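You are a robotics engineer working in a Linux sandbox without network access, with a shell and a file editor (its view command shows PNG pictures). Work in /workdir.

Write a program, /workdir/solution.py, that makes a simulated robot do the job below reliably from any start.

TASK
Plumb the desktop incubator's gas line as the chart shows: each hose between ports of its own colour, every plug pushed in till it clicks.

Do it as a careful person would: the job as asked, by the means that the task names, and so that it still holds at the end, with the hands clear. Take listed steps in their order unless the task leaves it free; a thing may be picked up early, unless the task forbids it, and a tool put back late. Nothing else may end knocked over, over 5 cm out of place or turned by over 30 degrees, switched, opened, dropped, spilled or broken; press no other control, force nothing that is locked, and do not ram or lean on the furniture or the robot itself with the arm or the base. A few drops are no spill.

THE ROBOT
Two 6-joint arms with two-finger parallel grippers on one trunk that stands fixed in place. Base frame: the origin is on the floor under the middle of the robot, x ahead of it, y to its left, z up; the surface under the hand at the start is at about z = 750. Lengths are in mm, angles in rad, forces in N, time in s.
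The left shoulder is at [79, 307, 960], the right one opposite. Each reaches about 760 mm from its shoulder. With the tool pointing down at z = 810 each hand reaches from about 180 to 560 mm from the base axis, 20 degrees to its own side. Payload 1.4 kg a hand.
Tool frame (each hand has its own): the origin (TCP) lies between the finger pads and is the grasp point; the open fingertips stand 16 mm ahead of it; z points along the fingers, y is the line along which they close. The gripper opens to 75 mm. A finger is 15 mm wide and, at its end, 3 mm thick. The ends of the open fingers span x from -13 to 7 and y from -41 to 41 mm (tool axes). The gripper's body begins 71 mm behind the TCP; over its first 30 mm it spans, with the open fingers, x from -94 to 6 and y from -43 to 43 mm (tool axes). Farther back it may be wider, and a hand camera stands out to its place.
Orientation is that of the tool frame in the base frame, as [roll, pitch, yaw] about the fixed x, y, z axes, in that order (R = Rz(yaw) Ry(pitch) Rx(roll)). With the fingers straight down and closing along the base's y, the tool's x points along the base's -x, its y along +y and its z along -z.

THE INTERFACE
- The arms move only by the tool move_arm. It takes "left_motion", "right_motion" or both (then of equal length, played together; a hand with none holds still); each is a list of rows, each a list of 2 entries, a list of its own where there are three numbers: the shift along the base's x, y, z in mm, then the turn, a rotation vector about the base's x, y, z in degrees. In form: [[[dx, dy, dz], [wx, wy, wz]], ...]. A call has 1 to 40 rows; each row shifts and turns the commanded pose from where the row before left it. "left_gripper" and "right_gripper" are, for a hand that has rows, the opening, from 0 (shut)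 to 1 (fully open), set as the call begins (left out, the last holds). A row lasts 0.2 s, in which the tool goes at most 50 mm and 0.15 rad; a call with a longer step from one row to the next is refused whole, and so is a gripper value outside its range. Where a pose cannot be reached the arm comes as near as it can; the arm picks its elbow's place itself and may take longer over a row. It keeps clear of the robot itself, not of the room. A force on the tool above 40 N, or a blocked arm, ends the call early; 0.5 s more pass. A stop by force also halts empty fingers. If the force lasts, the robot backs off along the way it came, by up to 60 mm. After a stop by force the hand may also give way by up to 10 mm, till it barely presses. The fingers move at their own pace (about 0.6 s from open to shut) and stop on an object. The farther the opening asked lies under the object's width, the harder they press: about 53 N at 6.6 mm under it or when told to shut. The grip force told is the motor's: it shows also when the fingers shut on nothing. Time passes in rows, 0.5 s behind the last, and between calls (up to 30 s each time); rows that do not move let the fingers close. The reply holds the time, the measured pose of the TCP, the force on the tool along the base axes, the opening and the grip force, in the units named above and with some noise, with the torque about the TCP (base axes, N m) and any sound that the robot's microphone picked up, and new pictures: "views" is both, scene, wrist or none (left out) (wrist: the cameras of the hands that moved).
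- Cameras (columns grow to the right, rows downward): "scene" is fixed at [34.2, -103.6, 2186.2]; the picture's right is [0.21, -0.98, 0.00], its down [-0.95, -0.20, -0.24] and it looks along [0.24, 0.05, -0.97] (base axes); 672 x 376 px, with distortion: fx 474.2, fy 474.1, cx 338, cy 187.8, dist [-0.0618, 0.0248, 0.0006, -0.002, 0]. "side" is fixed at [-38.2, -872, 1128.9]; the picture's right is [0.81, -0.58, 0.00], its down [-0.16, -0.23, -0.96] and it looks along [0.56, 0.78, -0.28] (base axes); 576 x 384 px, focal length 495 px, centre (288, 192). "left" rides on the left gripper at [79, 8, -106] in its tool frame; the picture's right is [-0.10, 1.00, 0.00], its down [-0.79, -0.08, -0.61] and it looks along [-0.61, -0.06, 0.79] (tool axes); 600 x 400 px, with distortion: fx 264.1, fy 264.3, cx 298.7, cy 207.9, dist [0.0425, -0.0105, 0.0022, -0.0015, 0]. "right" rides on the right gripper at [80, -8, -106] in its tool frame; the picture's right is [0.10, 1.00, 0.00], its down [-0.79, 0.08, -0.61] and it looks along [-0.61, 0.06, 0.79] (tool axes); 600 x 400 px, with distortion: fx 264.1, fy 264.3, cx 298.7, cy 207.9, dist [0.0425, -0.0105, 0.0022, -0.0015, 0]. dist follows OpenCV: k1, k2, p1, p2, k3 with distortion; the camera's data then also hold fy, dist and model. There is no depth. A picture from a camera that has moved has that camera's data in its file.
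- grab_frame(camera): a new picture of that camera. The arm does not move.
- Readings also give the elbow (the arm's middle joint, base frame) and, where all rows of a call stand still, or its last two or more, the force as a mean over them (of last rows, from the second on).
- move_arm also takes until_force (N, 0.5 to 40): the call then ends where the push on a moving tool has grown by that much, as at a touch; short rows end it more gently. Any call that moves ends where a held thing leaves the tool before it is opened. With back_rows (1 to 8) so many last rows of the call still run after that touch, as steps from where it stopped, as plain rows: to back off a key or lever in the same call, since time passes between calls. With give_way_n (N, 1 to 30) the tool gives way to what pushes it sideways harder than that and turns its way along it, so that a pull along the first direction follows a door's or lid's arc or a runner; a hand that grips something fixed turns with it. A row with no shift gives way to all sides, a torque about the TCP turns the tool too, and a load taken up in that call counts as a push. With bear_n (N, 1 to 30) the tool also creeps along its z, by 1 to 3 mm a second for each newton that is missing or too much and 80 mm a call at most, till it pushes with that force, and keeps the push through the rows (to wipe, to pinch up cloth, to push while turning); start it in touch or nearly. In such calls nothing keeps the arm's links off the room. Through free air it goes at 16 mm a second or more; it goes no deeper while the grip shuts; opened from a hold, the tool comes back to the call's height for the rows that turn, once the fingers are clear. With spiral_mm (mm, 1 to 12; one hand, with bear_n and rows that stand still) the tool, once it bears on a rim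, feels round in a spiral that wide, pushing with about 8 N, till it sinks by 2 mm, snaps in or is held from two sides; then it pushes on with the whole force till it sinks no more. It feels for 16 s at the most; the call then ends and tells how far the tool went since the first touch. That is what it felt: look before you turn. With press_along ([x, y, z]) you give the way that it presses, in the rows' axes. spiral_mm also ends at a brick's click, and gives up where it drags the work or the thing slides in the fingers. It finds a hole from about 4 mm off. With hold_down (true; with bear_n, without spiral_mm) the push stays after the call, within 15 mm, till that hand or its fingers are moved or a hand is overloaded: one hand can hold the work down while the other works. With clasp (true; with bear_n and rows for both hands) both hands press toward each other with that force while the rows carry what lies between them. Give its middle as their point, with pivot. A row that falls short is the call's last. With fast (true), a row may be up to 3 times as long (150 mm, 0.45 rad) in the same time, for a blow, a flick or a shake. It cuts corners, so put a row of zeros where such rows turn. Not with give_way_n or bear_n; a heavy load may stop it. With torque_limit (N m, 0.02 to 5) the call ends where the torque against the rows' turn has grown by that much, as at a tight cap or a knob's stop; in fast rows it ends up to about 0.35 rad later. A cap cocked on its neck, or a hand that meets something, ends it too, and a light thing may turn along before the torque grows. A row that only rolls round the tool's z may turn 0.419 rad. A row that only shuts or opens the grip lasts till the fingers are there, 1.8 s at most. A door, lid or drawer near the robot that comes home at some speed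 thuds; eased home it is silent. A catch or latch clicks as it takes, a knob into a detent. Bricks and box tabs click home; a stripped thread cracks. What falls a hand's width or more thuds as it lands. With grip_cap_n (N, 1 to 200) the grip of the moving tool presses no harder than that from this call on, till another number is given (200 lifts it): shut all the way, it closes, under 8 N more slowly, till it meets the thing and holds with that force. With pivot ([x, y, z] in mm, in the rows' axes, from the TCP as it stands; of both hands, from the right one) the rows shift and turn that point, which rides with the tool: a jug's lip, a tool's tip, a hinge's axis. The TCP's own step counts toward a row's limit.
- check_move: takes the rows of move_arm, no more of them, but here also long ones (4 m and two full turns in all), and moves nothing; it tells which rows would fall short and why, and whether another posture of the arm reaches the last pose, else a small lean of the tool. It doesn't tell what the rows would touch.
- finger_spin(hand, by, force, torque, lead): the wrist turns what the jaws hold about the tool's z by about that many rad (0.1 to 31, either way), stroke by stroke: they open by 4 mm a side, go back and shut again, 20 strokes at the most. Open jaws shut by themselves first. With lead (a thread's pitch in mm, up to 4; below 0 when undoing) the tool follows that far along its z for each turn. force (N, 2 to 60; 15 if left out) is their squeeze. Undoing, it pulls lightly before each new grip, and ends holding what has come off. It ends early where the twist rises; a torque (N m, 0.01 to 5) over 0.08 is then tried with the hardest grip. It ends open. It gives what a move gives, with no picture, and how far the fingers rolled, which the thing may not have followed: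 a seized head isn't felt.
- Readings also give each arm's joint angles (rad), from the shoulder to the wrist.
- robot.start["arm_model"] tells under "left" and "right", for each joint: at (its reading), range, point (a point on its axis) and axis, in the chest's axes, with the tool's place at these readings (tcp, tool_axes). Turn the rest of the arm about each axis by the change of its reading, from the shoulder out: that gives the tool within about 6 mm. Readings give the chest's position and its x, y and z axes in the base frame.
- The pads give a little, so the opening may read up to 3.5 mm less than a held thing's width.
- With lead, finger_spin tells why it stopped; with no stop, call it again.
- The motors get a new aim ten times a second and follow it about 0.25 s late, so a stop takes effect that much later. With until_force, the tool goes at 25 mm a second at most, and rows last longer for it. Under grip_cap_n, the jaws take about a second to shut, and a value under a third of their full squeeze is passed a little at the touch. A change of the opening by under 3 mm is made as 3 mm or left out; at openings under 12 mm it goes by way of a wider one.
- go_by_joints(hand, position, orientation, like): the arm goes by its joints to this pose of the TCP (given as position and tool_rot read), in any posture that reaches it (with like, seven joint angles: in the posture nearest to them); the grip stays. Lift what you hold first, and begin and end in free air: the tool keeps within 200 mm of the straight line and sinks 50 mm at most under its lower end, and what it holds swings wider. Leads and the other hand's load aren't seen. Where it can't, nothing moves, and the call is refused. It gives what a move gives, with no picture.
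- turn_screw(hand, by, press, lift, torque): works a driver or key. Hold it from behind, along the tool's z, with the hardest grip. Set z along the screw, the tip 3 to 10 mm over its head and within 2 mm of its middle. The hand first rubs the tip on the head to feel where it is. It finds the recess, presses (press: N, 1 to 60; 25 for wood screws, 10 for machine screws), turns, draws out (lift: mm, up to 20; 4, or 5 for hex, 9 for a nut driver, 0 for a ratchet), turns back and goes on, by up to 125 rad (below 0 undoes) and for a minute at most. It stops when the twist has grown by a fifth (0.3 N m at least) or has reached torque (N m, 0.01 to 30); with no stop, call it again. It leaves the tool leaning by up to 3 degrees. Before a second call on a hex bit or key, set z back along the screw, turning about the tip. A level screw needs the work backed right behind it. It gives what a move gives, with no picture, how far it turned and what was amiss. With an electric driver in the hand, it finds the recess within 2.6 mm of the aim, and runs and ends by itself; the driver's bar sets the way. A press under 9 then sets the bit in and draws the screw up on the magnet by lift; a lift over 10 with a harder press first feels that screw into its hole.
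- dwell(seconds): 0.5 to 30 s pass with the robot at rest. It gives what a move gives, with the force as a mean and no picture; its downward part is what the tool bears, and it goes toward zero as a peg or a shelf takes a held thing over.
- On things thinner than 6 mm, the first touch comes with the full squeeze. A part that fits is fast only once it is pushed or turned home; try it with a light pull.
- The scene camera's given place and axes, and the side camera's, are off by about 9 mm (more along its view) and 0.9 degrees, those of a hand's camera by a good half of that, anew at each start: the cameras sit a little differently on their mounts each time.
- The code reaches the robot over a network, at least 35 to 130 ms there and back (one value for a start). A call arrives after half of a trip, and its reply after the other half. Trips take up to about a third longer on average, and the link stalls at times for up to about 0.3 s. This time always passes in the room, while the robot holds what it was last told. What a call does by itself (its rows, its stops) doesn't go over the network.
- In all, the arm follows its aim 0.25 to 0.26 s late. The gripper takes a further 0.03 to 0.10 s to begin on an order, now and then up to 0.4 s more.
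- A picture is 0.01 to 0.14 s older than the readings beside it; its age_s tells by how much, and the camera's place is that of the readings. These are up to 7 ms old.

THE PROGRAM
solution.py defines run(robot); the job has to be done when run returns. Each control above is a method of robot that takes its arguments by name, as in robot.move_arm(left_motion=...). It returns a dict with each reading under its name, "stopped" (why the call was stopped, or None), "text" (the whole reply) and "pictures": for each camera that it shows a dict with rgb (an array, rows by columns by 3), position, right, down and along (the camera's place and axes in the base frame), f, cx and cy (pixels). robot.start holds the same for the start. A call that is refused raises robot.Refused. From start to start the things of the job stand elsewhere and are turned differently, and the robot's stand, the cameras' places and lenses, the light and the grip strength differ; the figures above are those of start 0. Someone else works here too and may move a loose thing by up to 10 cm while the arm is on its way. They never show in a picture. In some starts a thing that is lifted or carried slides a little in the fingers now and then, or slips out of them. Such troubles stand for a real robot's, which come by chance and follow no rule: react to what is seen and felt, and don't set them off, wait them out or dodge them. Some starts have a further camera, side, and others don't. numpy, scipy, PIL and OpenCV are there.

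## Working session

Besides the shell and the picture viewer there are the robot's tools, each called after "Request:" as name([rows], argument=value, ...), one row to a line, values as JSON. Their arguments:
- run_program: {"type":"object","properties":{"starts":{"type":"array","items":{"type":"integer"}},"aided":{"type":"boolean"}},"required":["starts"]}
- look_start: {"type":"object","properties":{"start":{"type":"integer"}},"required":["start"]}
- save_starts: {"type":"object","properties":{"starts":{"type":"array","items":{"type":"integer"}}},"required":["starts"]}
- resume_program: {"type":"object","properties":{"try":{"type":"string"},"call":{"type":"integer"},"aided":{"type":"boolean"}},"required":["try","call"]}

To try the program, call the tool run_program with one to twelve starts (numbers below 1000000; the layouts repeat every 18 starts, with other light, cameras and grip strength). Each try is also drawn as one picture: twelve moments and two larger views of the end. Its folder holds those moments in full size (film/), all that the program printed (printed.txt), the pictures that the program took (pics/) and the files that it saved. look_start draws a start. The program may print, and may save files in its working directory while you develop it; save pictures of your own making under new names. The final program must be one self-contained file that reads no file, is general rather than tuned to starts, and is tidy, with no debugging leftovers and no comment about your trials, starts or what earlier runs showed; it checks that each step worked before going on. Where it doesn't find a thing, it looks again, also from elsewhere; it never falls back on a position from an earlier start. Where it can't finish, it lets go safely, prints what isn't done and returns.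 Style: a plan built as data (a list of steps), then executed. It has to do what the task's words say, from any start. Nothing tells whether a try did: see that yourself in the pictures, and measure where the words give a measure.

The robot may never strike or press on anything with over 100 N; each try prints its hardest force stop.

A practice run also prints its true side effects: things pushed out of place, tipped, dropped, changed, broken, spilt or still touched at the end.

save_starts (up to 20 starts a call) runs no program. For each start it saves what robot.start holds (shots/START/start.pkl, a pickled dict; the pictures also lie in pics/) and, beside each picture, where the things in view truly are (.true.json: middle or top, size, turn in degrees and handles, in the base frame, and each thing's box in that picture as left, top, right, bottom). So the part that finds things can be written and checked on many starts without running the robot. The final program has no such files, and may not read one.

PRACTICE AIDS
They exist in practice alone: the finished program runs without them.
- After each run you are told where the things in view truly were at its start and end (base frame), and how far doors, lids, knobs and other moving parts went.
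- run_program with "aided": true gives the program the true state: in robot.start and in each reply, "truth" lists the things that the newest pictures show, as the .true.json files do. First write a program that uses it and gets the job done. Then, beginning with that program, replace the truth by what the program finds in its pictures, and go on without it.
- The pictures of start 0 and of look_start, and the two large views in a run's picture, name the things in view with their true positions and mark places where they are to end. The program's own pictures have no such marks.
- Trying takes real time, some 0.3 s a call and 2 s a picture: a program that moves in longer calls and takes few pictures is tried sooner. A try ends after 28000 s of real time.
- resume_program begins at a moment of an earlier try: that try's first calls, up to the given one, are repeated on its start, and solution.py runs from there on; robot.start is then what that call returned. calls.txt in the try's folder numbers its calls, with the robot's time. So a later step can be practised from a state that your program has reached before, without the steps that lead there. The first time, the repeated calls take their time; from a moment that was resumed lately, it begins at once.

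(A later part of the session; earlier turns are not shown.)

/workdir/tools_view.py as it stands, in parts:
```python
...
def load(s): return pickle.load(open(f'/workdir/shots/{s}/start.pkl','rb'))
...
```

View /workdir/tmp/m0.png

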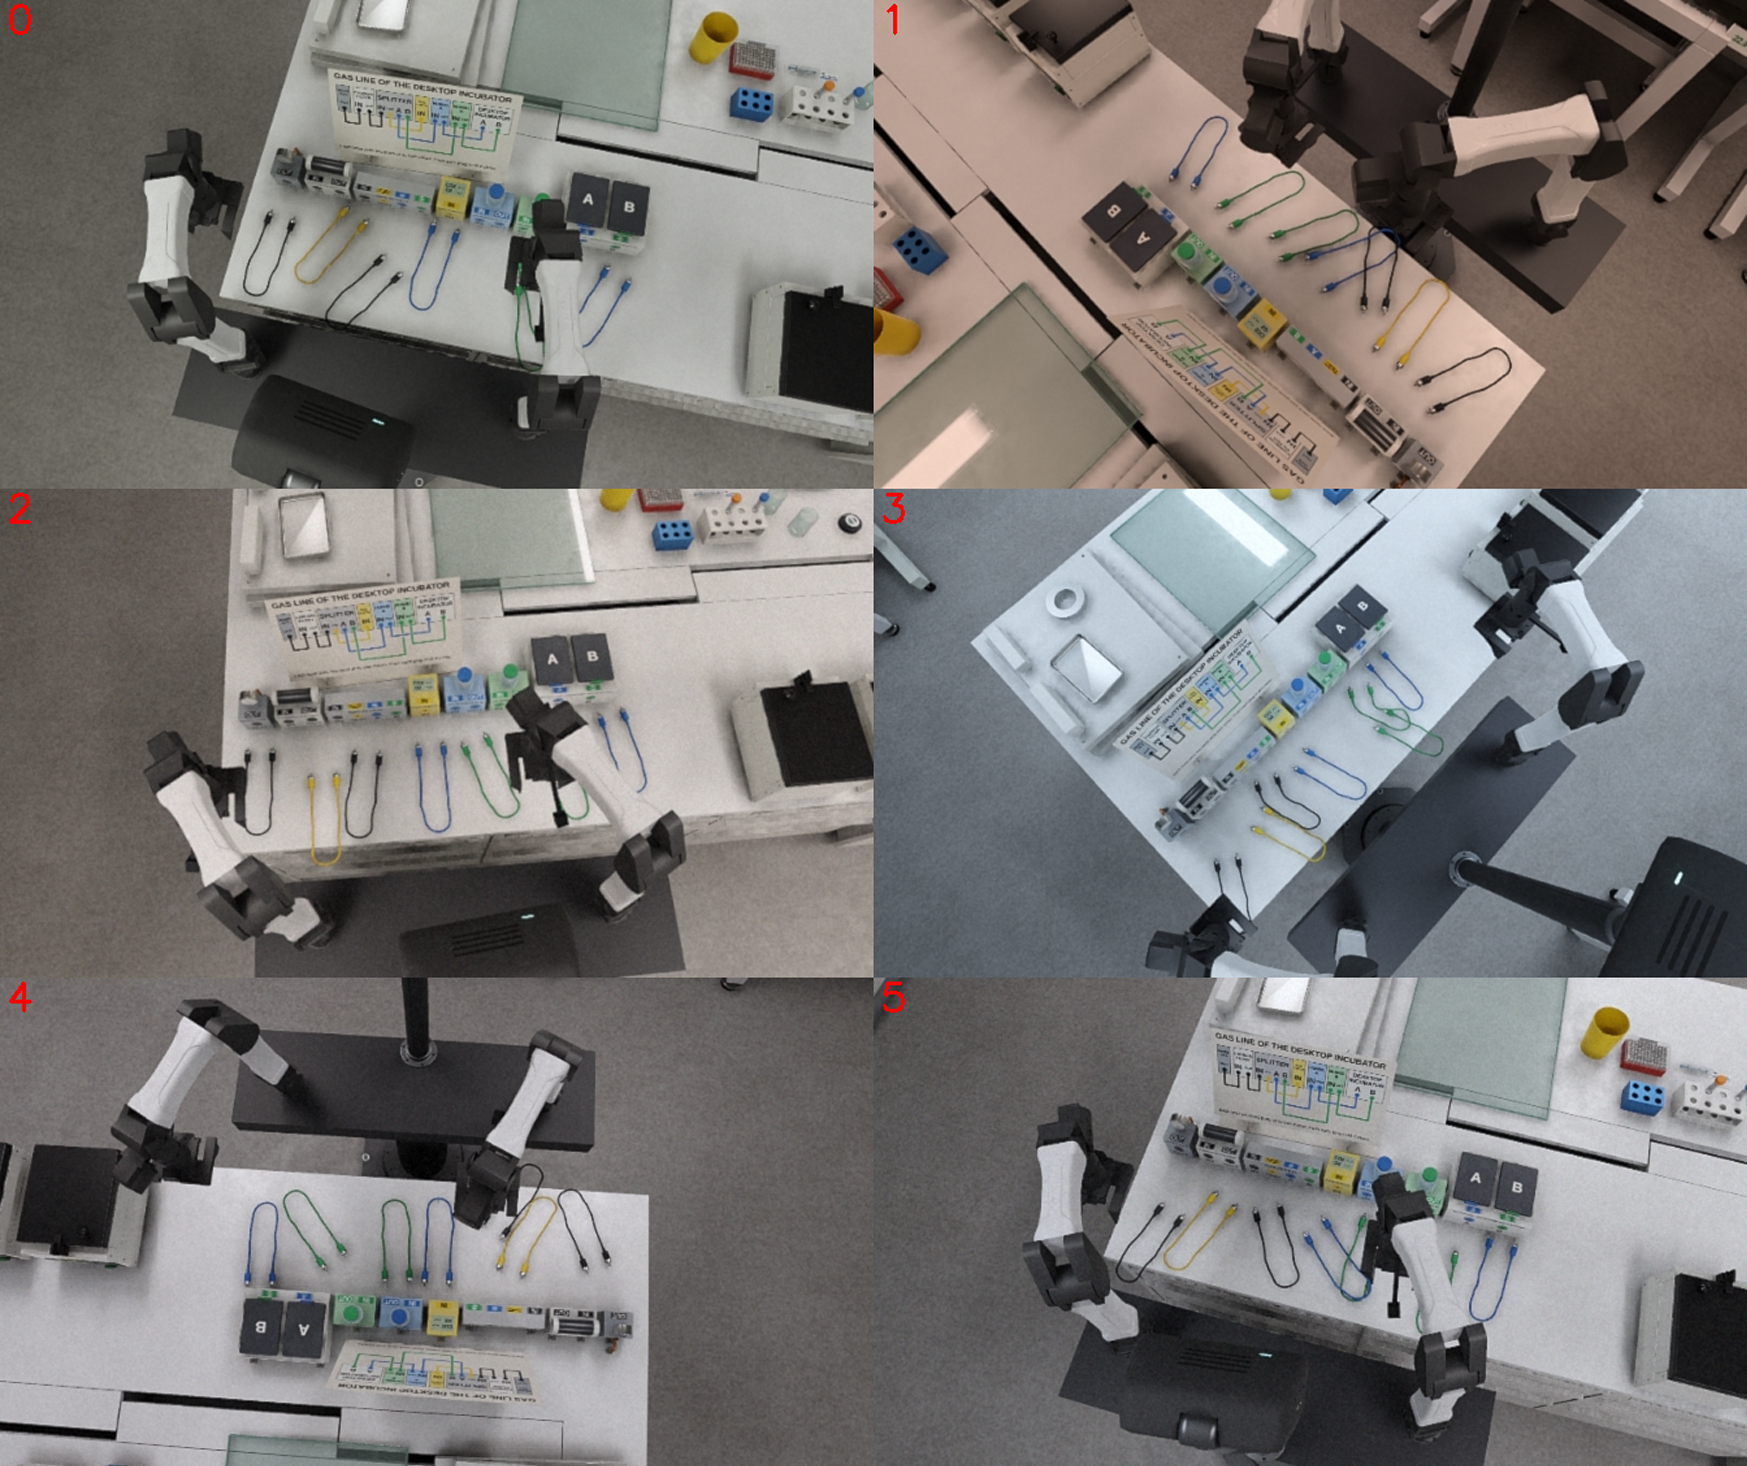

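View /workdir/tmp/m1.png

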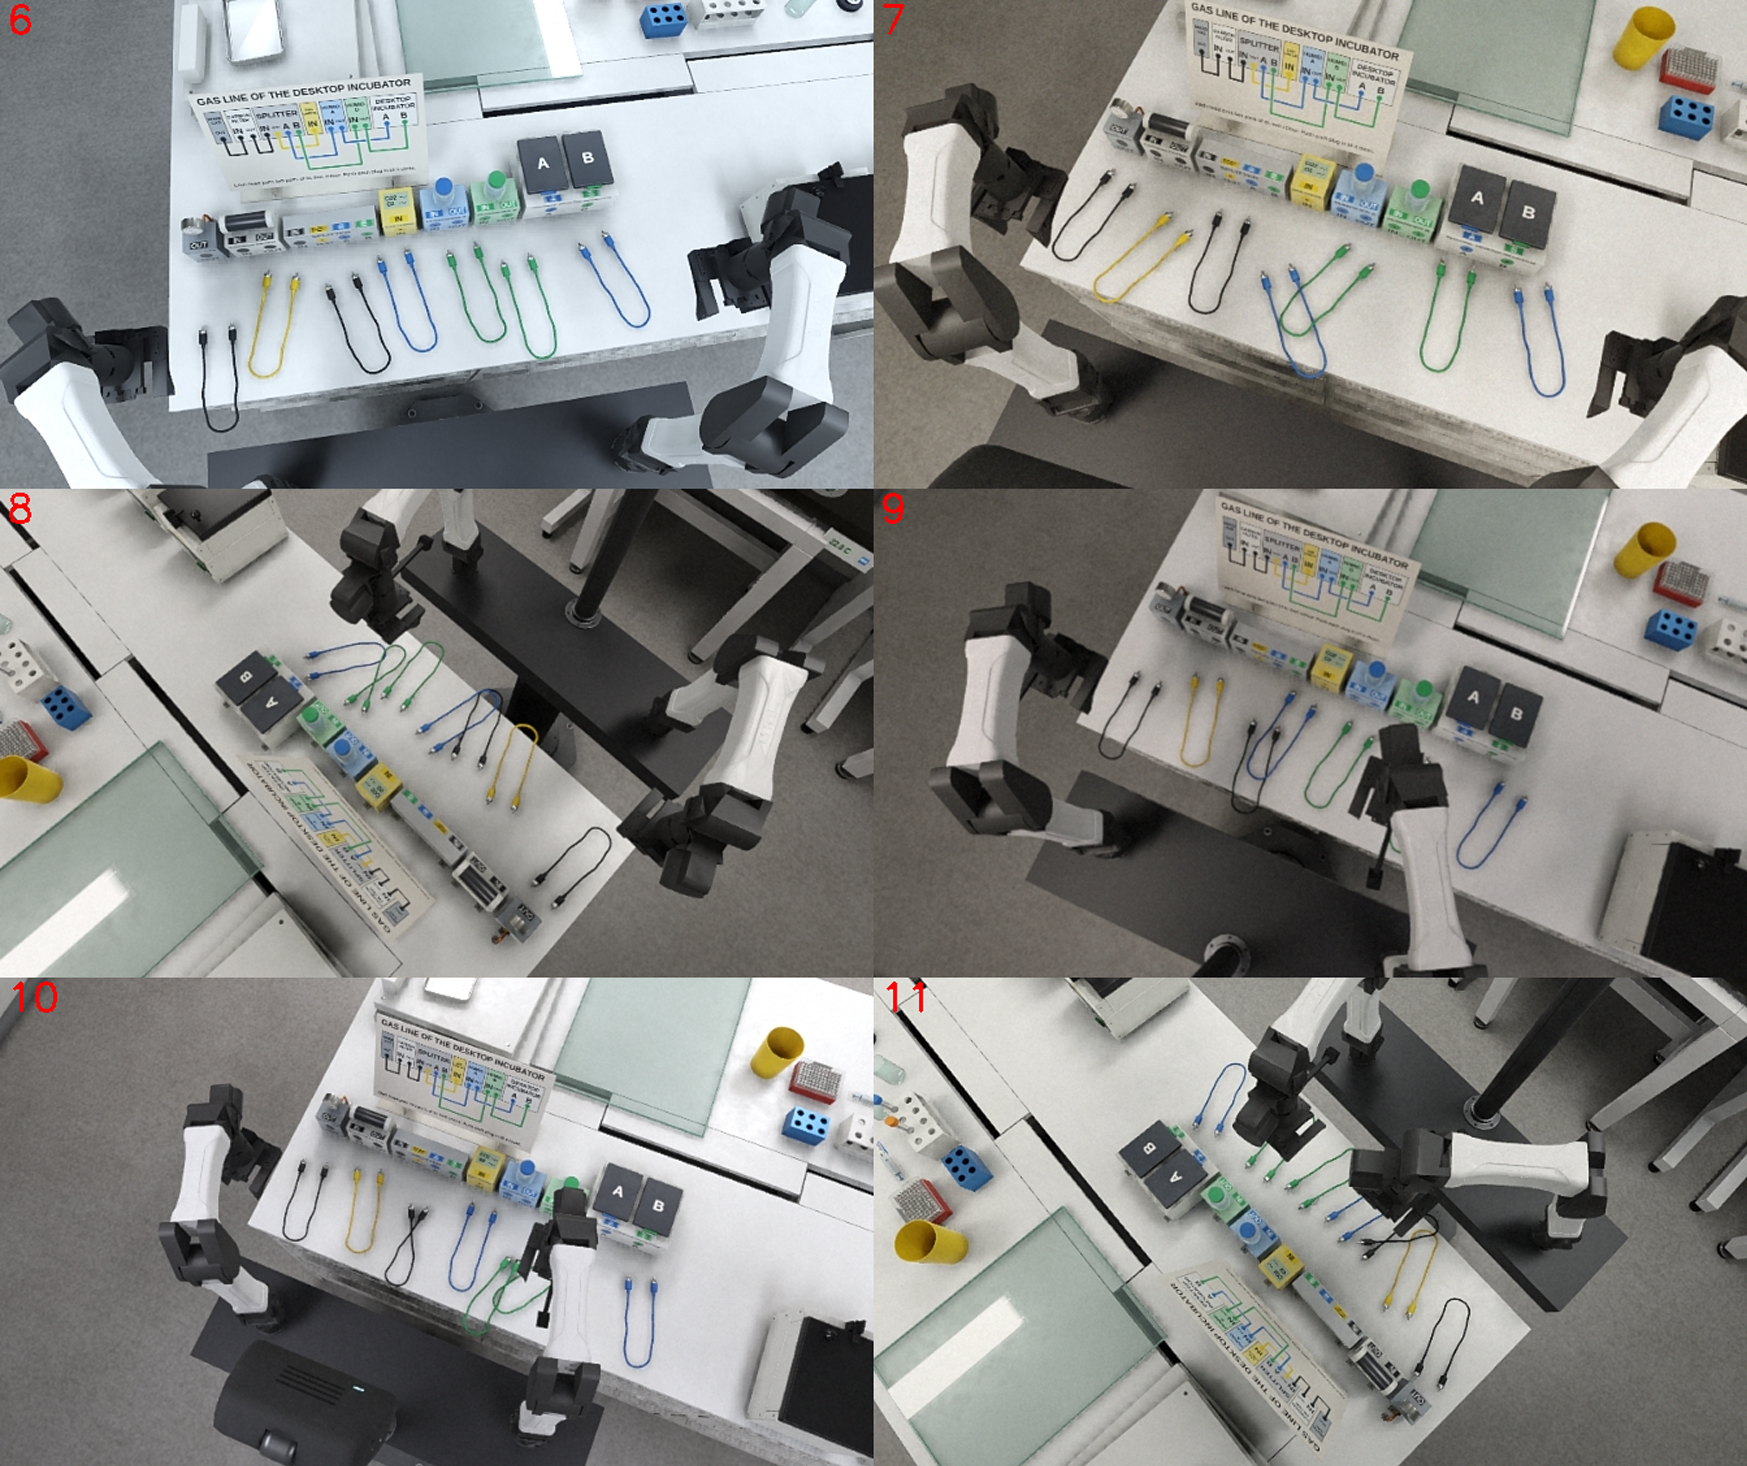

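View /workdir/tmp/m2.png

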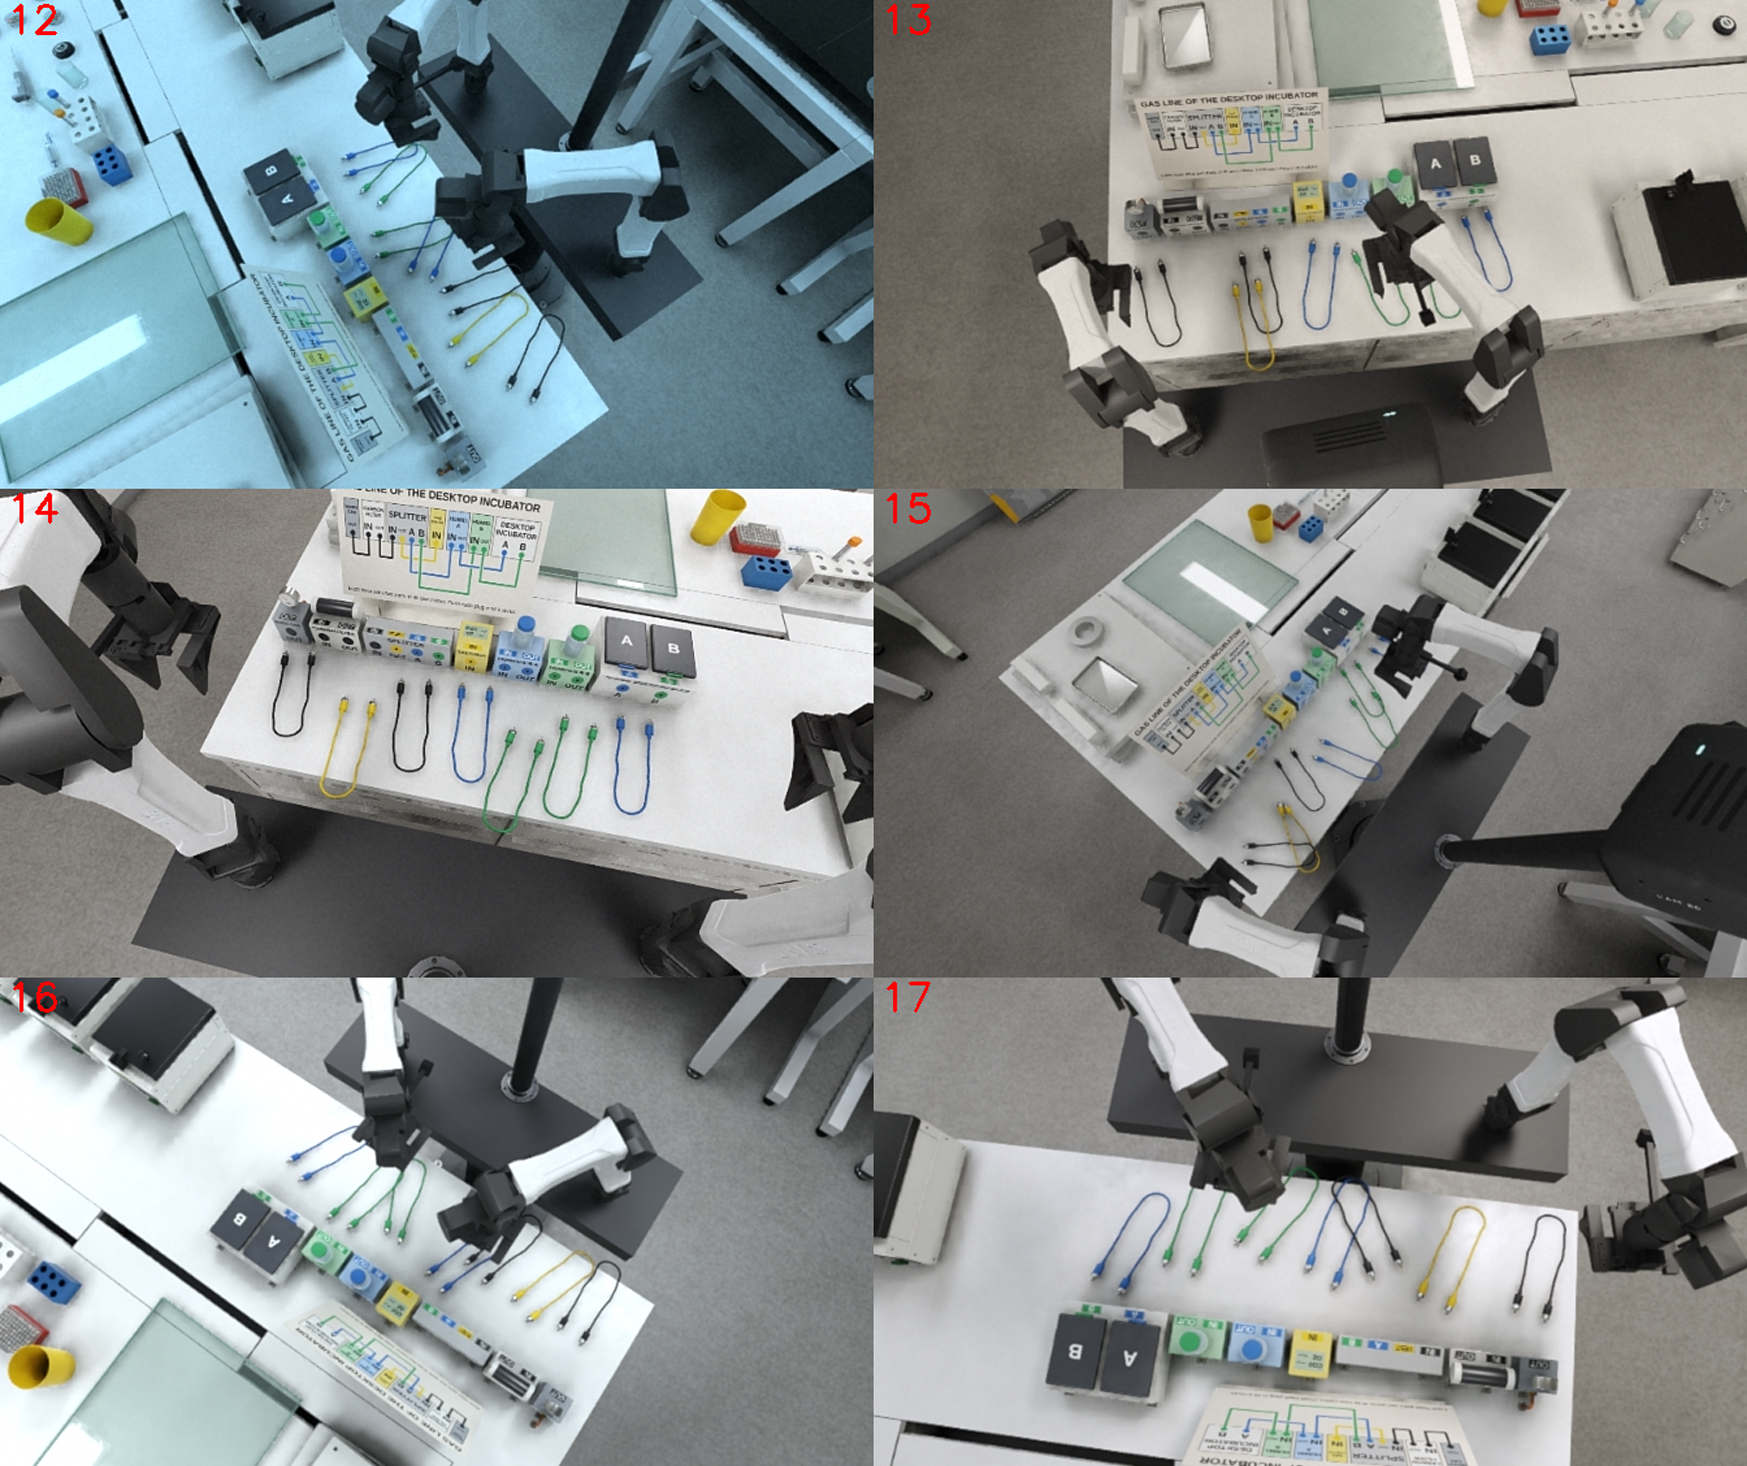

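```bash
cd /workdir; python3 -c "
import json,numpy as np
for s in range(18):
  T={}
  for c in ['scene','side','left','right']:
      for t in json.load(open(f'shots/{s}/pics/000_{c}.true.json'))['things']:
          if 'plug' in t['name']: T[(t['name'][:3],)+tuple(int(v) for v in t['centre'])]=(int(t['yaw']+90),t['tilt'])
  print(s,len(T),' '.join(f'{k[0]}({k[1]},{k[2]}'+(f',z{k[3]}' if k[3]!=758 else '')+f';{v[0]}'+(f' t{v[1]}' if v[1]!=90 else '')+')' for k,v in T.items()))
"; python3 -c "import cv2,scipy,numpy,PIL;print(cv2.__version__,scipy.__version__,numpy.__version__,PIL.__version__)"; python3 -c "import torch" ; python3 -c "import mujoco"; python3 -c "import matplotlib"; python3 -c "import sklearn"; which gcc g++ cc; lscpu | head -20
```

```text
0 10 bla(410,384;-7) bla(404,325;-7) bla(361,94;-34) bla(328,44;-34) yel(465,207;-27) yel(438,153;-27) blu(467,-14;-7) blu(460,-74;-7) gre(360,-246;10) gre(370,-305;10)
1 10 bla(470,375;-25) bla(445,320;-25) bla(375,157;29) bla(406,120,z759;38 t86) yel(444,262;5) yel(449,202;5) blu(432,39;-20) blu(404,-39;-30) gre(446,-80;-26) gre(420,-134;-26)
2 10 bla(481,485;-2) bla(478,426;-2) bla(458,229;-10) bla(448,169;-10) yel(405,332;0) yel(405,272;0) blu(461,74;0) blu(461,14;0) gre(455,-39;19) gre(474,-95;19)
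3 10 bla(421,457;-33) bla(388,407;-33) bla(497,225;-26) bla(471,171;-26) yel(412,311;17) yel(429,254;16) blu(445,109;15) blu(460,51;15) gre(355,-140;17) gre(373,-198,z759;16 t87)
4 10 bla(415,493;22) bla(438,437;22) bla(372,240;-32) bla(340,190;-32) yel(460,291;-15) yel(445,233;-15) blu(492,110;1) blu(493,50;1) gre(491,14;6) gre(498,-46;6)
5 10 bla(397,409;-18) bla(379,351;-18) bla(440,173;30) bla(470,121;30) yel(459,292;-21) yel(438,236;-21) blu(416,37;44) blu(466,5;47) gre(493,-78,z759;-4 t87) gre(483,-109;10)
6 10 bla(388,477;0) bla(388,417;0) bla(444,211;16) bla(461,154;16) yel(489,341;-14) yel(474,283;-14) blu(487,99;11) blu(498,40;11) gre(479,-48;10) gre(490,-107;10)
7 10 bla(480,517;-14) bla(465,459;-14) bla(466,261;2) bla(468,201;2) yel(432,363;-25) yel(407,308;-25) blu(374,123;35) blu(406,77;40) gre(482,3;-27) gre(457,-53;-26)
8 10 bla(490,399;-5) bla(485,339;-5) bla(376,67;25) bla(402,5,z759;22 t87) yel(395,190;25) yel(420,136;25) blu(428,-33;-11) blu(415,-91;-10) gre(401,-168;11) gre(412,-227;11)
9 10 bla(396,468;-3) bla(393,408;-3) bla(399,165;7) bla(407,108;6) yel(447,334;16) yel(463,277;16) blu(500,114;-9) blu(486,56;-8) gre(485,-34;-12) gre(473,-92;-12)
10 10 bla(437,437;9) bla(446,377;8) bla(428,131;205) bla(435,101,z760;168 t99) yel(469,297;19) yel(482,239;19) blu(490,-1;3) blu(493,-60;2) gre(398,-128;-18) gre(400,-154,z759;-8 t88)
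11 10 bla(442,387;21) bla(463,331;21) bla(366,61;176) bla(350,35,z760;141 t97) yel(383,224;24) yel(410,173;23) blu(378,-6;-9) blu(369,-66;-9) gre(394,-131;-9) gre(385,-190;-9)
12 10 bla(376,434;28) bla(404,381;28) bla(422,178;-10) bla(411,119;-10) yel(455,294;9) yel(465,235;9) blu(421,70;36) blu(456,24,z759;34 t88) gre(503,-42;-17) gre(485,-99;-16)
13 10 bla(457,426;13) bla(471,367;13) bla(470,173;7) bla(478,113;7) yel(396,194;6) yel(402,139;5 t89) blu(485,2;-13) blu(472,-56;-13) gre(448,-101;17) gre(465,-158;17)
14 10 bla(497,459;12) bla(509,401;12) bla(477,187;8) bla(486,128;8) yel(410,293;4) yel(413,233;4) blu(492,58;5) blu(496,-2;4) gre(407,-58;-11) gre(395,-117;-11)
15 10 bla(372,359;34) bla(398,321;41) bla(493,79;-19) bla(474,23;-19) yel(397,185,z759;-33 t87) yel(379,172;-14) blu(401,-10;14) blu(416,-68;14) gre(427,-236;-19) gre(387,-305,z759;-27 t87)
16 10 bla(360,449;0) bla(360,389;-1) bla(370,186;-15) bla(354,128;-17) yel(385,324;-20) yel(364,268;-20) blu(444,117;-18) blu(427,67;-18) gre(401,-42;16) gre(399,-83;26)
17 10 bla(409,441;-12) bla(397,383;-12) bla(339,143;30) bla(368,92,z759;29 t87) yel(416,255;-18) yel(397,198;-18) blu(395,33;-14) blu(369,-22;-11) gre(364,-111;-31) gre(334,-163;-31)
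4.12.0 1.16.1 2.3.5 12.3.0Traceback (most recent call last):
  File "<string>", line 1, in <module>
    import torch
ModuleNotFoundError: No module named 'torch'
Traceback (most recent call last):
  File "<string>", line 1, in <module>
    import matplotlib
ModuleNotFoundError: No module named 'matplotlib'
Traceback (most recent call last):
  File "<string>", line 1, in <module>
    import sklearn
ModuleNotFoundError: No module named 'sklearn'
which: no gcc in (/usr/local/sbin:/usr/local/bin:/usr/sbin:/usr/bin:/sbin:/bin)
which: no g++ in (/usr/local/sbin:/usr/local/bin:/usr/sbin:/usr/bin:/sbin:/bin)
which: no cc in (/usr/local/sbin:/usr/local/bin:/usr/sbin:/usr/bin:/sbin:/bin)
bash: lscpu: command not found
```

```bash
cd /workdir; cat > geo.py <<'EOF'
import numpy as np, cv2
from scipy.spatial.transform import Rotation as Rot
class Cam:
    def __init__(s,p):
        s.rgb=p.get('rgb'); s.c=np.array(p['position'],float)
        M=np.array([p['right'],p['down'],p['along']],float).T
        u,_,vt=np.linalg.svd(M); s.R=u@vt
        s.K=np.array([[p['f'],0,p['cx']],[0,p.get('fy',p['f']),p['cy']],[0,0,1.]]); s.d=np.array(p.get('dist',[0]*5),float)
    def proj(s,P):
        q=(np.asarray(P,float).reshape(-1,3)-s.c)@s.R
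        x,y=q[:,0]/q[:,2],q[:,1]/q[:,2]; r=x*x+y*y; k1,k2,p1,p2,k3=s.d
        g=1+k1*r+k2*r*r+k3*r**3
        return np.c_[(x*g+2*p1*x*y+p2*(r+2*x*x))*s.K[0,0]+s.K[0,2],(y*g+p1*(r+2*y*y)+2*p2*x*y)*s.K[1,1]+s.K[1,2]]
    def ray(s,uv):
        n=cv2.undistortPoints(np.asarray(uv,float).reshape(-1,1,2),s.K,s.d).reshape(-1,2)
        v=np.c_[n,np.ones(len(n))]@s.R.T
        return v/np.linalg.norm(v,axis=1,keepdims=True)
    def onz(s,uv,z):
        v=s.ray(uv); return s.c+v*((z-s.c[2])/v[:,2])[:,None]
def tri(cams,uvs):
    A=np.zeros((3,3));b=np.zeros(3)
    for c,uv in zip(cams,uvs):
        v=c.ray(uv)[0];M=np.eye(3)-np.outer(v,v);A+=M;b+=M@c.c
    return np.linalg.solve(A,b)
EOF
python3 -c "
from geo import *; from tools_view import *
d=load(0); sc=Cam(d['pictures']['scene']); sd=Cam(d['pictures']['side']); r=Cam(d['pictures']['right']);l=Cam(d['pictures']['left'])
A=[(282,438),(375,462),(445,472),(517,490),(578,500),(637,512),(695,523),(783,541),(873,558),(935,570),(1012,583),(1195,620),(1295,642)]
B=[(478,446),(510,462),(533,473),(562,487),(586,498),(611,511),(637,524),(681,548),(732,572),(767,590),(816,612),(960,686),(1060,737)]
for a,b in zip(A,B):
    print(tri([sc,sd],[(a[0]/4+150-.4,a[1]/4+30-.4),(b[0]/2.5-.3,b[1]/2.5-.3)]).round())
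from scipy.optimize import least_squares
for s in range(18):
  d=load(s)
  for cn in ['left','right']:
    c=Cam(d['pictures'][cn]); T=[t for t in json.load(open(f'shots/{s}/pics/000_{cn}.true.json'))['things'] if 'plug' in t['name'] and 'box' in t]
    if len(T)<5: continue
    P=np.array([t['centre'] for t in T]); U=np.array([[(t['box'][0]+t['box'][2])/2,(t['box'][1]+t['box'][3])/2] for t in T])
    R0,c0=c.R.copy(),c.c.copy()
    def f(x):
        c.R=Rot.from_rotvec(x[:3]).as_matrix()@R0;c.c=c0+x[3:]
        return np.r_[(c.proj(P)-U).ravel(),x[3:]/20]
    o=least_squares(f,np.zeros(6)); f(o.x)
    tcp=np.array(d[cn+'_position']); dt=c.c+c.R@R0.T@(tcp-c0)-tcp
    print(s,cn,len(T),np.degrees(o.x[:3]).round(1),o.x[3:].round(1),dt.round(1),np.abs(o.fun).max().round(1))
"
```

```text
[480. 358. 780.]
[478. 279. 779.]
[479. 224. 780.]
[477. 164. 780.]
[478. 115. 781.]
[478.  68. 780.]
[477.  22. 781.]
[478. -48. 778.]
[ 478. -120.  779.]
[ 477. -169.  780.]
[ 477. -228.  782.]
[ 476. -373.  782.]
[ 474. -452.  781.]
0 left 8 [ 2.  -0.9  0.9] [ 7.5  6.6 -9.1] [ 9.3 11.5 -8. ] 2.4
0 right 8 [-1.8 -3.5  2.9] [-3.3 -4.8 -5.2] [ 2.5 -4.  -0.5] 1.1
1 left 10 [ 1.7 -0.  -2. ] [0.2 3.2 4.4] [0.  3.5 4.3] 1.1
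1 right 10 [-3.1  1.7  2.7] [ 4.1 -4.  10.8] [ 0.4 -6.1  8. ] 2.9
2 left 10 [-0.4 -1.3 -0.9] [ 20.7  13.3 -14.1] [ 22.9  11.5 -12.4] 5.9
2 right 8 [ 1.4 -2.1  3.7] [ 29.7 -27.5 -40.5] [ 32.6 -19.9 -37.2] 5.1
3 left 8 [-0.3 -3.9 -1.3] [-2.1  9.1 -9.3] [ 4.9  6.8 -3.6] 0.5
4 left 9 [ 2.2 -0.6 -0.4] [-13.9   2.  -18.3] [-12.9   5.4 -17.7] 3.7
5 left 8 [ 1.1 -0.3  2.1] [-2.1 10.2 -8.9] [-1.5 15.1 -8.6] 1.0
5 right 7 [-4.4  0.3  3.2] [ 4.4 -0.4 -3.4] [ 3.4 -4.2 -4.4] 1.0
6 left 10 [-0.3 -5.7 -1.4] [ -5.   22.7 -25.7] [  5.   20.2 -17.3] 3.5
6 right 5 [1.7 1.  1.8] [ 3.  -2.9  6.8] [0.8 2.8 5.7] 1.2
7 left 10 [-2.  -0.2  2. ] [-4.9 -2.4 -5.5] [-4.3 -3.4 -5. ] 1.6
8 left 8 [-0.8  0.7 -4.3] [ 1.9 15.5 -4.9] [ 0.   8.2 -5.6] 0.8
8 right 9 [-0.1  3.   1.9] [ 8.7 -4.2  4.6] [ 2.8 -1.7  0.6] 0.7
9 left 9 [-0.7 -0.  -2. ] [ 2.4  5.3 -2. ] [ 2.2  1.2 -1.9] 0.8
9 right 8 [-0.8 -0.3  0.2] [-0.3  0.6 -5.5] [ 0.3 -0.5 -5.2] 1.8
10 left 7 [-0.   0.1 -3.7] [ 0.6 -1.7 -2.4] [-0.2 -6.9 -2.5] 2.8
10 right 8 [-1.3 -1.3  0.5] [-4.8  4.3 -0.7] [-2.4  2.7  0.9] 1.3
11 left 10 [ 0.1 -1.   1.3] [ 1.9 -2.6 -1.1] [ 3.9 -0.7  0.2] 0.6
11 right 9 [ 0.5 -2.   2.5] [ 1.7 -3.8 -3.7] [ 4.8  0.6 -0.8] 0.7
12 left 10 [-0.5 -3.9 -0.9] [-6.9 -3.  -9.3] [ 0.  -5.1 -3.6] 2.1
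12 right 8 [ 1.4  2.2 -3.9] [13.   1.6 -7.7] [  9.5  -1.1 -10.5] 1.6
13 left 10 [-1.7  2.9 -2.1] [10.2 -2.4 -3.8] [ 4.2 -8.3 -7.3] 1.5
13 right 10 [-0.8  0.2  4.6] [ 7.8 -9.3 -9.8] [  6.3  -4.4 -10.2] 2.0
14 left 9 [-2.1  1.4  2.7] [ 2.5 -2.2  4.8] [ 0.  -2.6  3. ] 1.3
14 right 5 [ 2.7  3.7 -0.2] [10.8  5.5  1.4] [ 3.8 10.4 -2.9] 0.5
15 left 8 [-0.8  0.3  1.3] [ 1.7 -1.1 -5.8] [ 1.3 -1.  -6.1] 0.8
15 right 8 [1.  3.2 2.9] [10.6 -6.7 15.3] [ 4.  -1.  11.3] 0.8
16 left 10 [ 0.1 -4.7  1.4] [  1.2 -11.6 -12.2] [ 9.8 -9.4 -5.5] 0.8
16 right 9 [-1.8  0.9  1.1] [ 21.2 -15.7  -4.6] [ 19.3 -17.6  -6.2] 4.4
17 left 7 [-1.7 -7.3  4.2] [ -8.6  11.7 -17.1] [ 4.7 15.  -6.1] 1.0
17 right 9 [ 0.2  3.6 -5.5] [24.6 -8.5  1.7] [ 18.6 -15.5  -3. ] 2.7
```

```bash
cd /workdir; cat > exp_base.py <<'EOF'
import numpy as np, cv2, pickle, time
from scipy.spatial.transform import Rotation as Rot
LOG=[]
def tool(yaw,pitch):
    return Rot.from_euler('z',yaw,degrees=True).as_matrix()@Rot.from_euler('y',-pitch,degrees=True).as_matrix()@np.diag([-1.,1,-1])
def rv(R): return Rot.from_matrix(R).as_rotvec()
class Arm:
    def __init__(s,robot,n):
        s.r=robot;s.n=n;s.read(robot.start);s.cp=s.p.copy();s.cR=s.R.copy()
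    def read(s,d):
        s.d=d;s.p=np.array(d[s.n+'_position']);s.R=Rot.from_euler('xyz',d[s.n+'_tool_rot']).as_matrix()
    def call(s,rows,tag='',grip=None,**k):
        a={s.n+'_motion':rows}
        if grip is not None:a[s.n+'_gripper']=grip
        d=s.r.move_arm(**a,**k);s.read(d)
        for r in rows:
            s.cp=s.cp+r[0];s.cR=Rot.from_rotvec(r[1],degrees=True).as_matrix()@s.cR
        LOG.append(dict(tag=tag,arm=s.n,cp=s.cp.copy(),cR=s.cR.copy(),d=d))
        print(len(LOG)-1,tag,s.n,'t',d['t'],'p',s.p,'lag',(s.p-s.cp).round(1),np.degrees(rv(s.R@s.cR.T)).round(1),'F',d[s.n+'_ft_force'],'gap',d[s.n+'_finger_gap'],d['stopped'],{k:v for k,v in d.items() if 'sound' in k})
        return d
    def go(s,p,R=None,step=30,hold=1,**k):
        R=s.cR if R is None else R
        dp=np.array(p,float)-s.cp;w=rv(R@s.cR.T)
        n=int(max(1,np.ceil(np.linalg.norm(dp)/step),np.ceil(np.linalg.norm(w)/.12)))
        return s.call([[list(dp/n),list(np.degrees(w)/n)]]*n+[[[0,0,0],[0,0,0]]]*hold,**k)
def dump():
    pickle.dump(LOG,open('log.pkl','wb'))
EOF
cat > e1.py <<'EOF'
def run(robot):
    L,R=Arm(robot,'left'),Arm(robot,'right')
    LOG.append(dict(tag='start',d=robot.start))
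    t0=time.time()
    try:
        L.go([250,450,1000],tool(0,20),views='none')
        for y in (-480,-380,-280,-180,-80,20):
            R.go([400,y,900],tool(0,25),views='wrist',tag='hi')
            R.go([450,y-10,820],tool(0,30),views='both' if y==-480 else 'wrist',tag='lo')
            R.go([430,y+30,840],tool(-20 if y>-250 else 20,35),views='wrist',tag='yaw')
            print(time.time()-t0)
        R.go([400,-200,880],tool(0,30))
        for d in ([1,0,0],)*5+([-1,0,0],)*5+([0,1,0],)*5+([0,-1,0],)*5+([0,0,1],)*5+([0,0,-1],)*5:
            R.go(R.cp+np.array(d)*1.5,tag='step',hold=0)
        print(R.d['text'])
        R.go([330,-480,950],tool(90,0),views='none')
        LOG.append(dict(tag='side',d=robot.grab_frame(camera='side')))
        R.go([250,-450,1000],tool(0,20),views='none')
        for y in (380,280,180,80,-20):
            L.go([400,y,900],tool(0,25),views='wrist',tag='hi')
            L.go([450,y-10,820],tool(0,30),views='wrist',tag='lo')
            L.go([430,y-30,840],tool(-20 if y>200 else 20,35),views='wrist',tag='yaw')
        print(time.time()-t0)
    finally:
        dump()
EOF
cat exp_base.py e1.py > solution.py
```

```text
(no output)
```

Request:
run_program(starts=[0], aided=true)

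```text
start 0: the program ran to its end; ended at 91 s after 68 calls; force stops 0; side effects: none; picture: runs/002_start0/film.png
truly, at the start (base frame, mm): black gas hose middle [296.0, 367.0, 753.0]; black hose plug middle [410.0, 384.0, 758.0], turned -97.0 degrees; black hose plug middle [404.0, 325.0, 758.0], turned -97.0 degrees; black gas hose middle [252.0, 131.0, 753.0]; black hose plug middle [361.0, 94.0, 758.0], turned -124.0 degrees; black hose plug middle [328.0, 44.0, 758.0], turned -124.0 degrees; yellow gas hose middle [349.0, 232.0, 753.0]; yellow hose plug middle [465.0, 207.0, 758.0], turned -117.0 degrees; yellow hose plug middle [438.0, 153.0, 758.0], turned -117.0 degrees; blue gas hose middle [349.0, -29.0, 753.0]; blue hose plug middle [467.0, -14.0, 758.0], turned -97.0 degrees; blue hose plug middle [460.0, -74.0, 758.0], turned -97.0 degrees; green gas hose middle [255.0, -294.0, 753.0]; green hose plug middle [360.0, -246.0, 758.0], turned -80.0 degrees; green hose plug middle [370.0, -305.0, 758.0], turned -80.0 degrees; blue gas hose middle [330.0, -429.0, 753.0]
truly, at the end (base frame, mm): black gas hose middle [296.0, 367.0, 753.0]; black hose plug middle [410.0, 384.0, 758.0], turned -97.0 degrees; black hose plug middle [404.0, 325.0, 758.0], turned -97.0 degrees; black gas hose middle [252.0, 131.0, 753.0]; black hose plug middle [361.0, 94.0, 758.0], turned -124.0 degrees; black hose plug middle [328.0, 44.0, 758.0], turned -124.0 degrees; yellow gas hose middle [349.0, 232.0, 753.0]; yellow hose plug middle [465.0, 207.0, 758.0], turned -117.0 degrees; yellow hose plug middle [438.0, 153.0, 758.0], turned -117.0 degrees; blue gas hose middle [349.0, -29.0, 753.0]; blue hose plug middle [467.0, -14.0,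 758.0], turned -97.0 degrees; blue hose plug middle [460.0, -74.0, 758.0], turned -97.0 degrees; green gas hose middle [255.0, -294.0, 753.0]; green hose plug middle [360.0, -246.0, 758.0], turned -80.0 degrees; green hose plug middle [370.0, -305.0, 758.0], turned -80.0 degrees; blue gas hose middle [330.0, -429.0, 753.0]
0.22, 0.0, 1.927, 1.173, 1.36, -0.667]
left_elbow: [30.9, 276.0, 1217.9]
right_position: [397.0, -199.9, 876.1]
right_tool_rot: [-3.128, 0.508, -3.14]
right_ft_force: [1.8, 1.9, -0.7]
right_wrist_torque: [-0.03, 0.03, -0.03]
right_finger_gap: 75.0
right_grip_force: 0.1
right_joint angles: [0.335, 0.124, 0.0, 2.155, 0.382, 1.744, 0.293]
right_elbow: [110.0, -283.0, 1222.0]
right joints allow a turn about the tool's z of: [1.745, -2.443]
chest position: [-0.1, -0.0, 960.0]
chest axes: [[1.0, 0.0, 0.0], [0.0, 1.0, 0.0], [0.0, 0.0, 1.0]]
51  right t 62.6 p [ 331.  -475.9  949.6] lag [ 1.   4.1 -0.4] [ 0.5 -0.9 -0.8] F [-3.3, 2.0, -2.1] gap 75.0 None {}
53  right t 66.4 p [ 250.7 -453.5 1001.4] lag [ 0.7 -3.5  1.4] [-0.6  1.   1.1] F [2.0, -1.7, 2.3] gap 75.0 None {}
54 hi left t 68.6 p [397.7 380.5 902.4] lag [-2.3  0.5  2.4] [-0.3 -0.2 -0.8] F [0.1, 0.3, 1.5] gap 75.0 None {}
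55 lo left t 70.3 p [450.2 373.2 827.6] lag [0.2 3.2 7.6] [-0.1 -0.4 -0.9] F [0.3, 1.3, 1.9] gap 75.0 None {}
56 yaw left t 71.7 p [430.8 351.2 835.9] lag [ 0.8  1.2 -4.1] [0.2 0.9 1.5] F [4.6, 1.2, -0.8] gap 75.0 None {}
57 hi left t 73.4 p [395.9 278.  890.5] lag [-4.1 -2.  -9.5] [-0.3  0.9 -1.4] F [-0.5, 0.4, -2.0] gap 75.0 None {}
58 lo left t 75.1 p [452.4 269.2 826.6] lag [ 2.4 -0.8  6.6] [-0.2 -0.4 -0.7] F [0.5, 0.4, 1.6] gap 75.0 None {}
59 yaw left t 76.5 p [429.9 253.4 836.5] lag [-0.1  3.4 -3.5] [0.5 1.2 2.1] F [3.7, -0.3, -2.0] gap 75.0 None {}
60 hi left t 78.2 p [398.9 180.5 892.5] lag [-1.1  0.5 -7.5] [-0.4  0.5 -1.6] F [-1.2, 0.9, -2.0] gap 75.0 None {}
61 lo left t 79.8 p [450.4 167.1 830.3] lag [ 0.4 -2.9 10.3] [-0.8 -0.4 -0.4] F [1.2, 0.8, 2.4] gap 75.0 None {}
62 yaw left t 81.3 p [427.5 148.8 829.1] lag [ -2.5  -1.2 -10.9] [ 0.4  1.6 -1.3] F [2.2, -0.2, -1.8] gap 75.0 None {}
63 hi left t 82.9 p [399.   83.6 890. ] lag [ -1.    3.6 -10. ] [0.7 0.  1.6] F [-1.1, 1.5, -2.5] gap 75.0 None {}
64 lo left t 84.7 p [445.4  65.3 824.8] lag [-4.6 -4.7  4.8] [-1.1  0.5  0.1] F [-1.4, 0.5, 1.1] gap 75.0 None {}
65 yaw left t 86.1 p [427.3  52.1 836.9] lag [-2.7  2.1 -3.1] [-0.4  0.8 -1.3] F [-2.6, 3.5, -1.0] gap 75.0 None {}
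66 hi left t 87.8 p [402.6 -19.3 908.1] lag [2.6 0.7 8.1] [-1.  -1.6  1.5] F [-2.9, 4.4, -1.0] gap 75.0 None {}
67 lo left t 89.5 p [445.3 -35.3 830. ] lag [-4.7 -5.3 10. ] [-1.4  0.5 -0.1] F [0.1, -0.3, 0.6] gap 75.0 None {}
68 yaw left t 90.9 p [428.  -53.1 846.1] lag [-2.  -3.1  6.1] [-1.   0.2 -1.7] F [-3.1, 6.8, 0.6] gap 75.0 None {}
71.05501508712769
```

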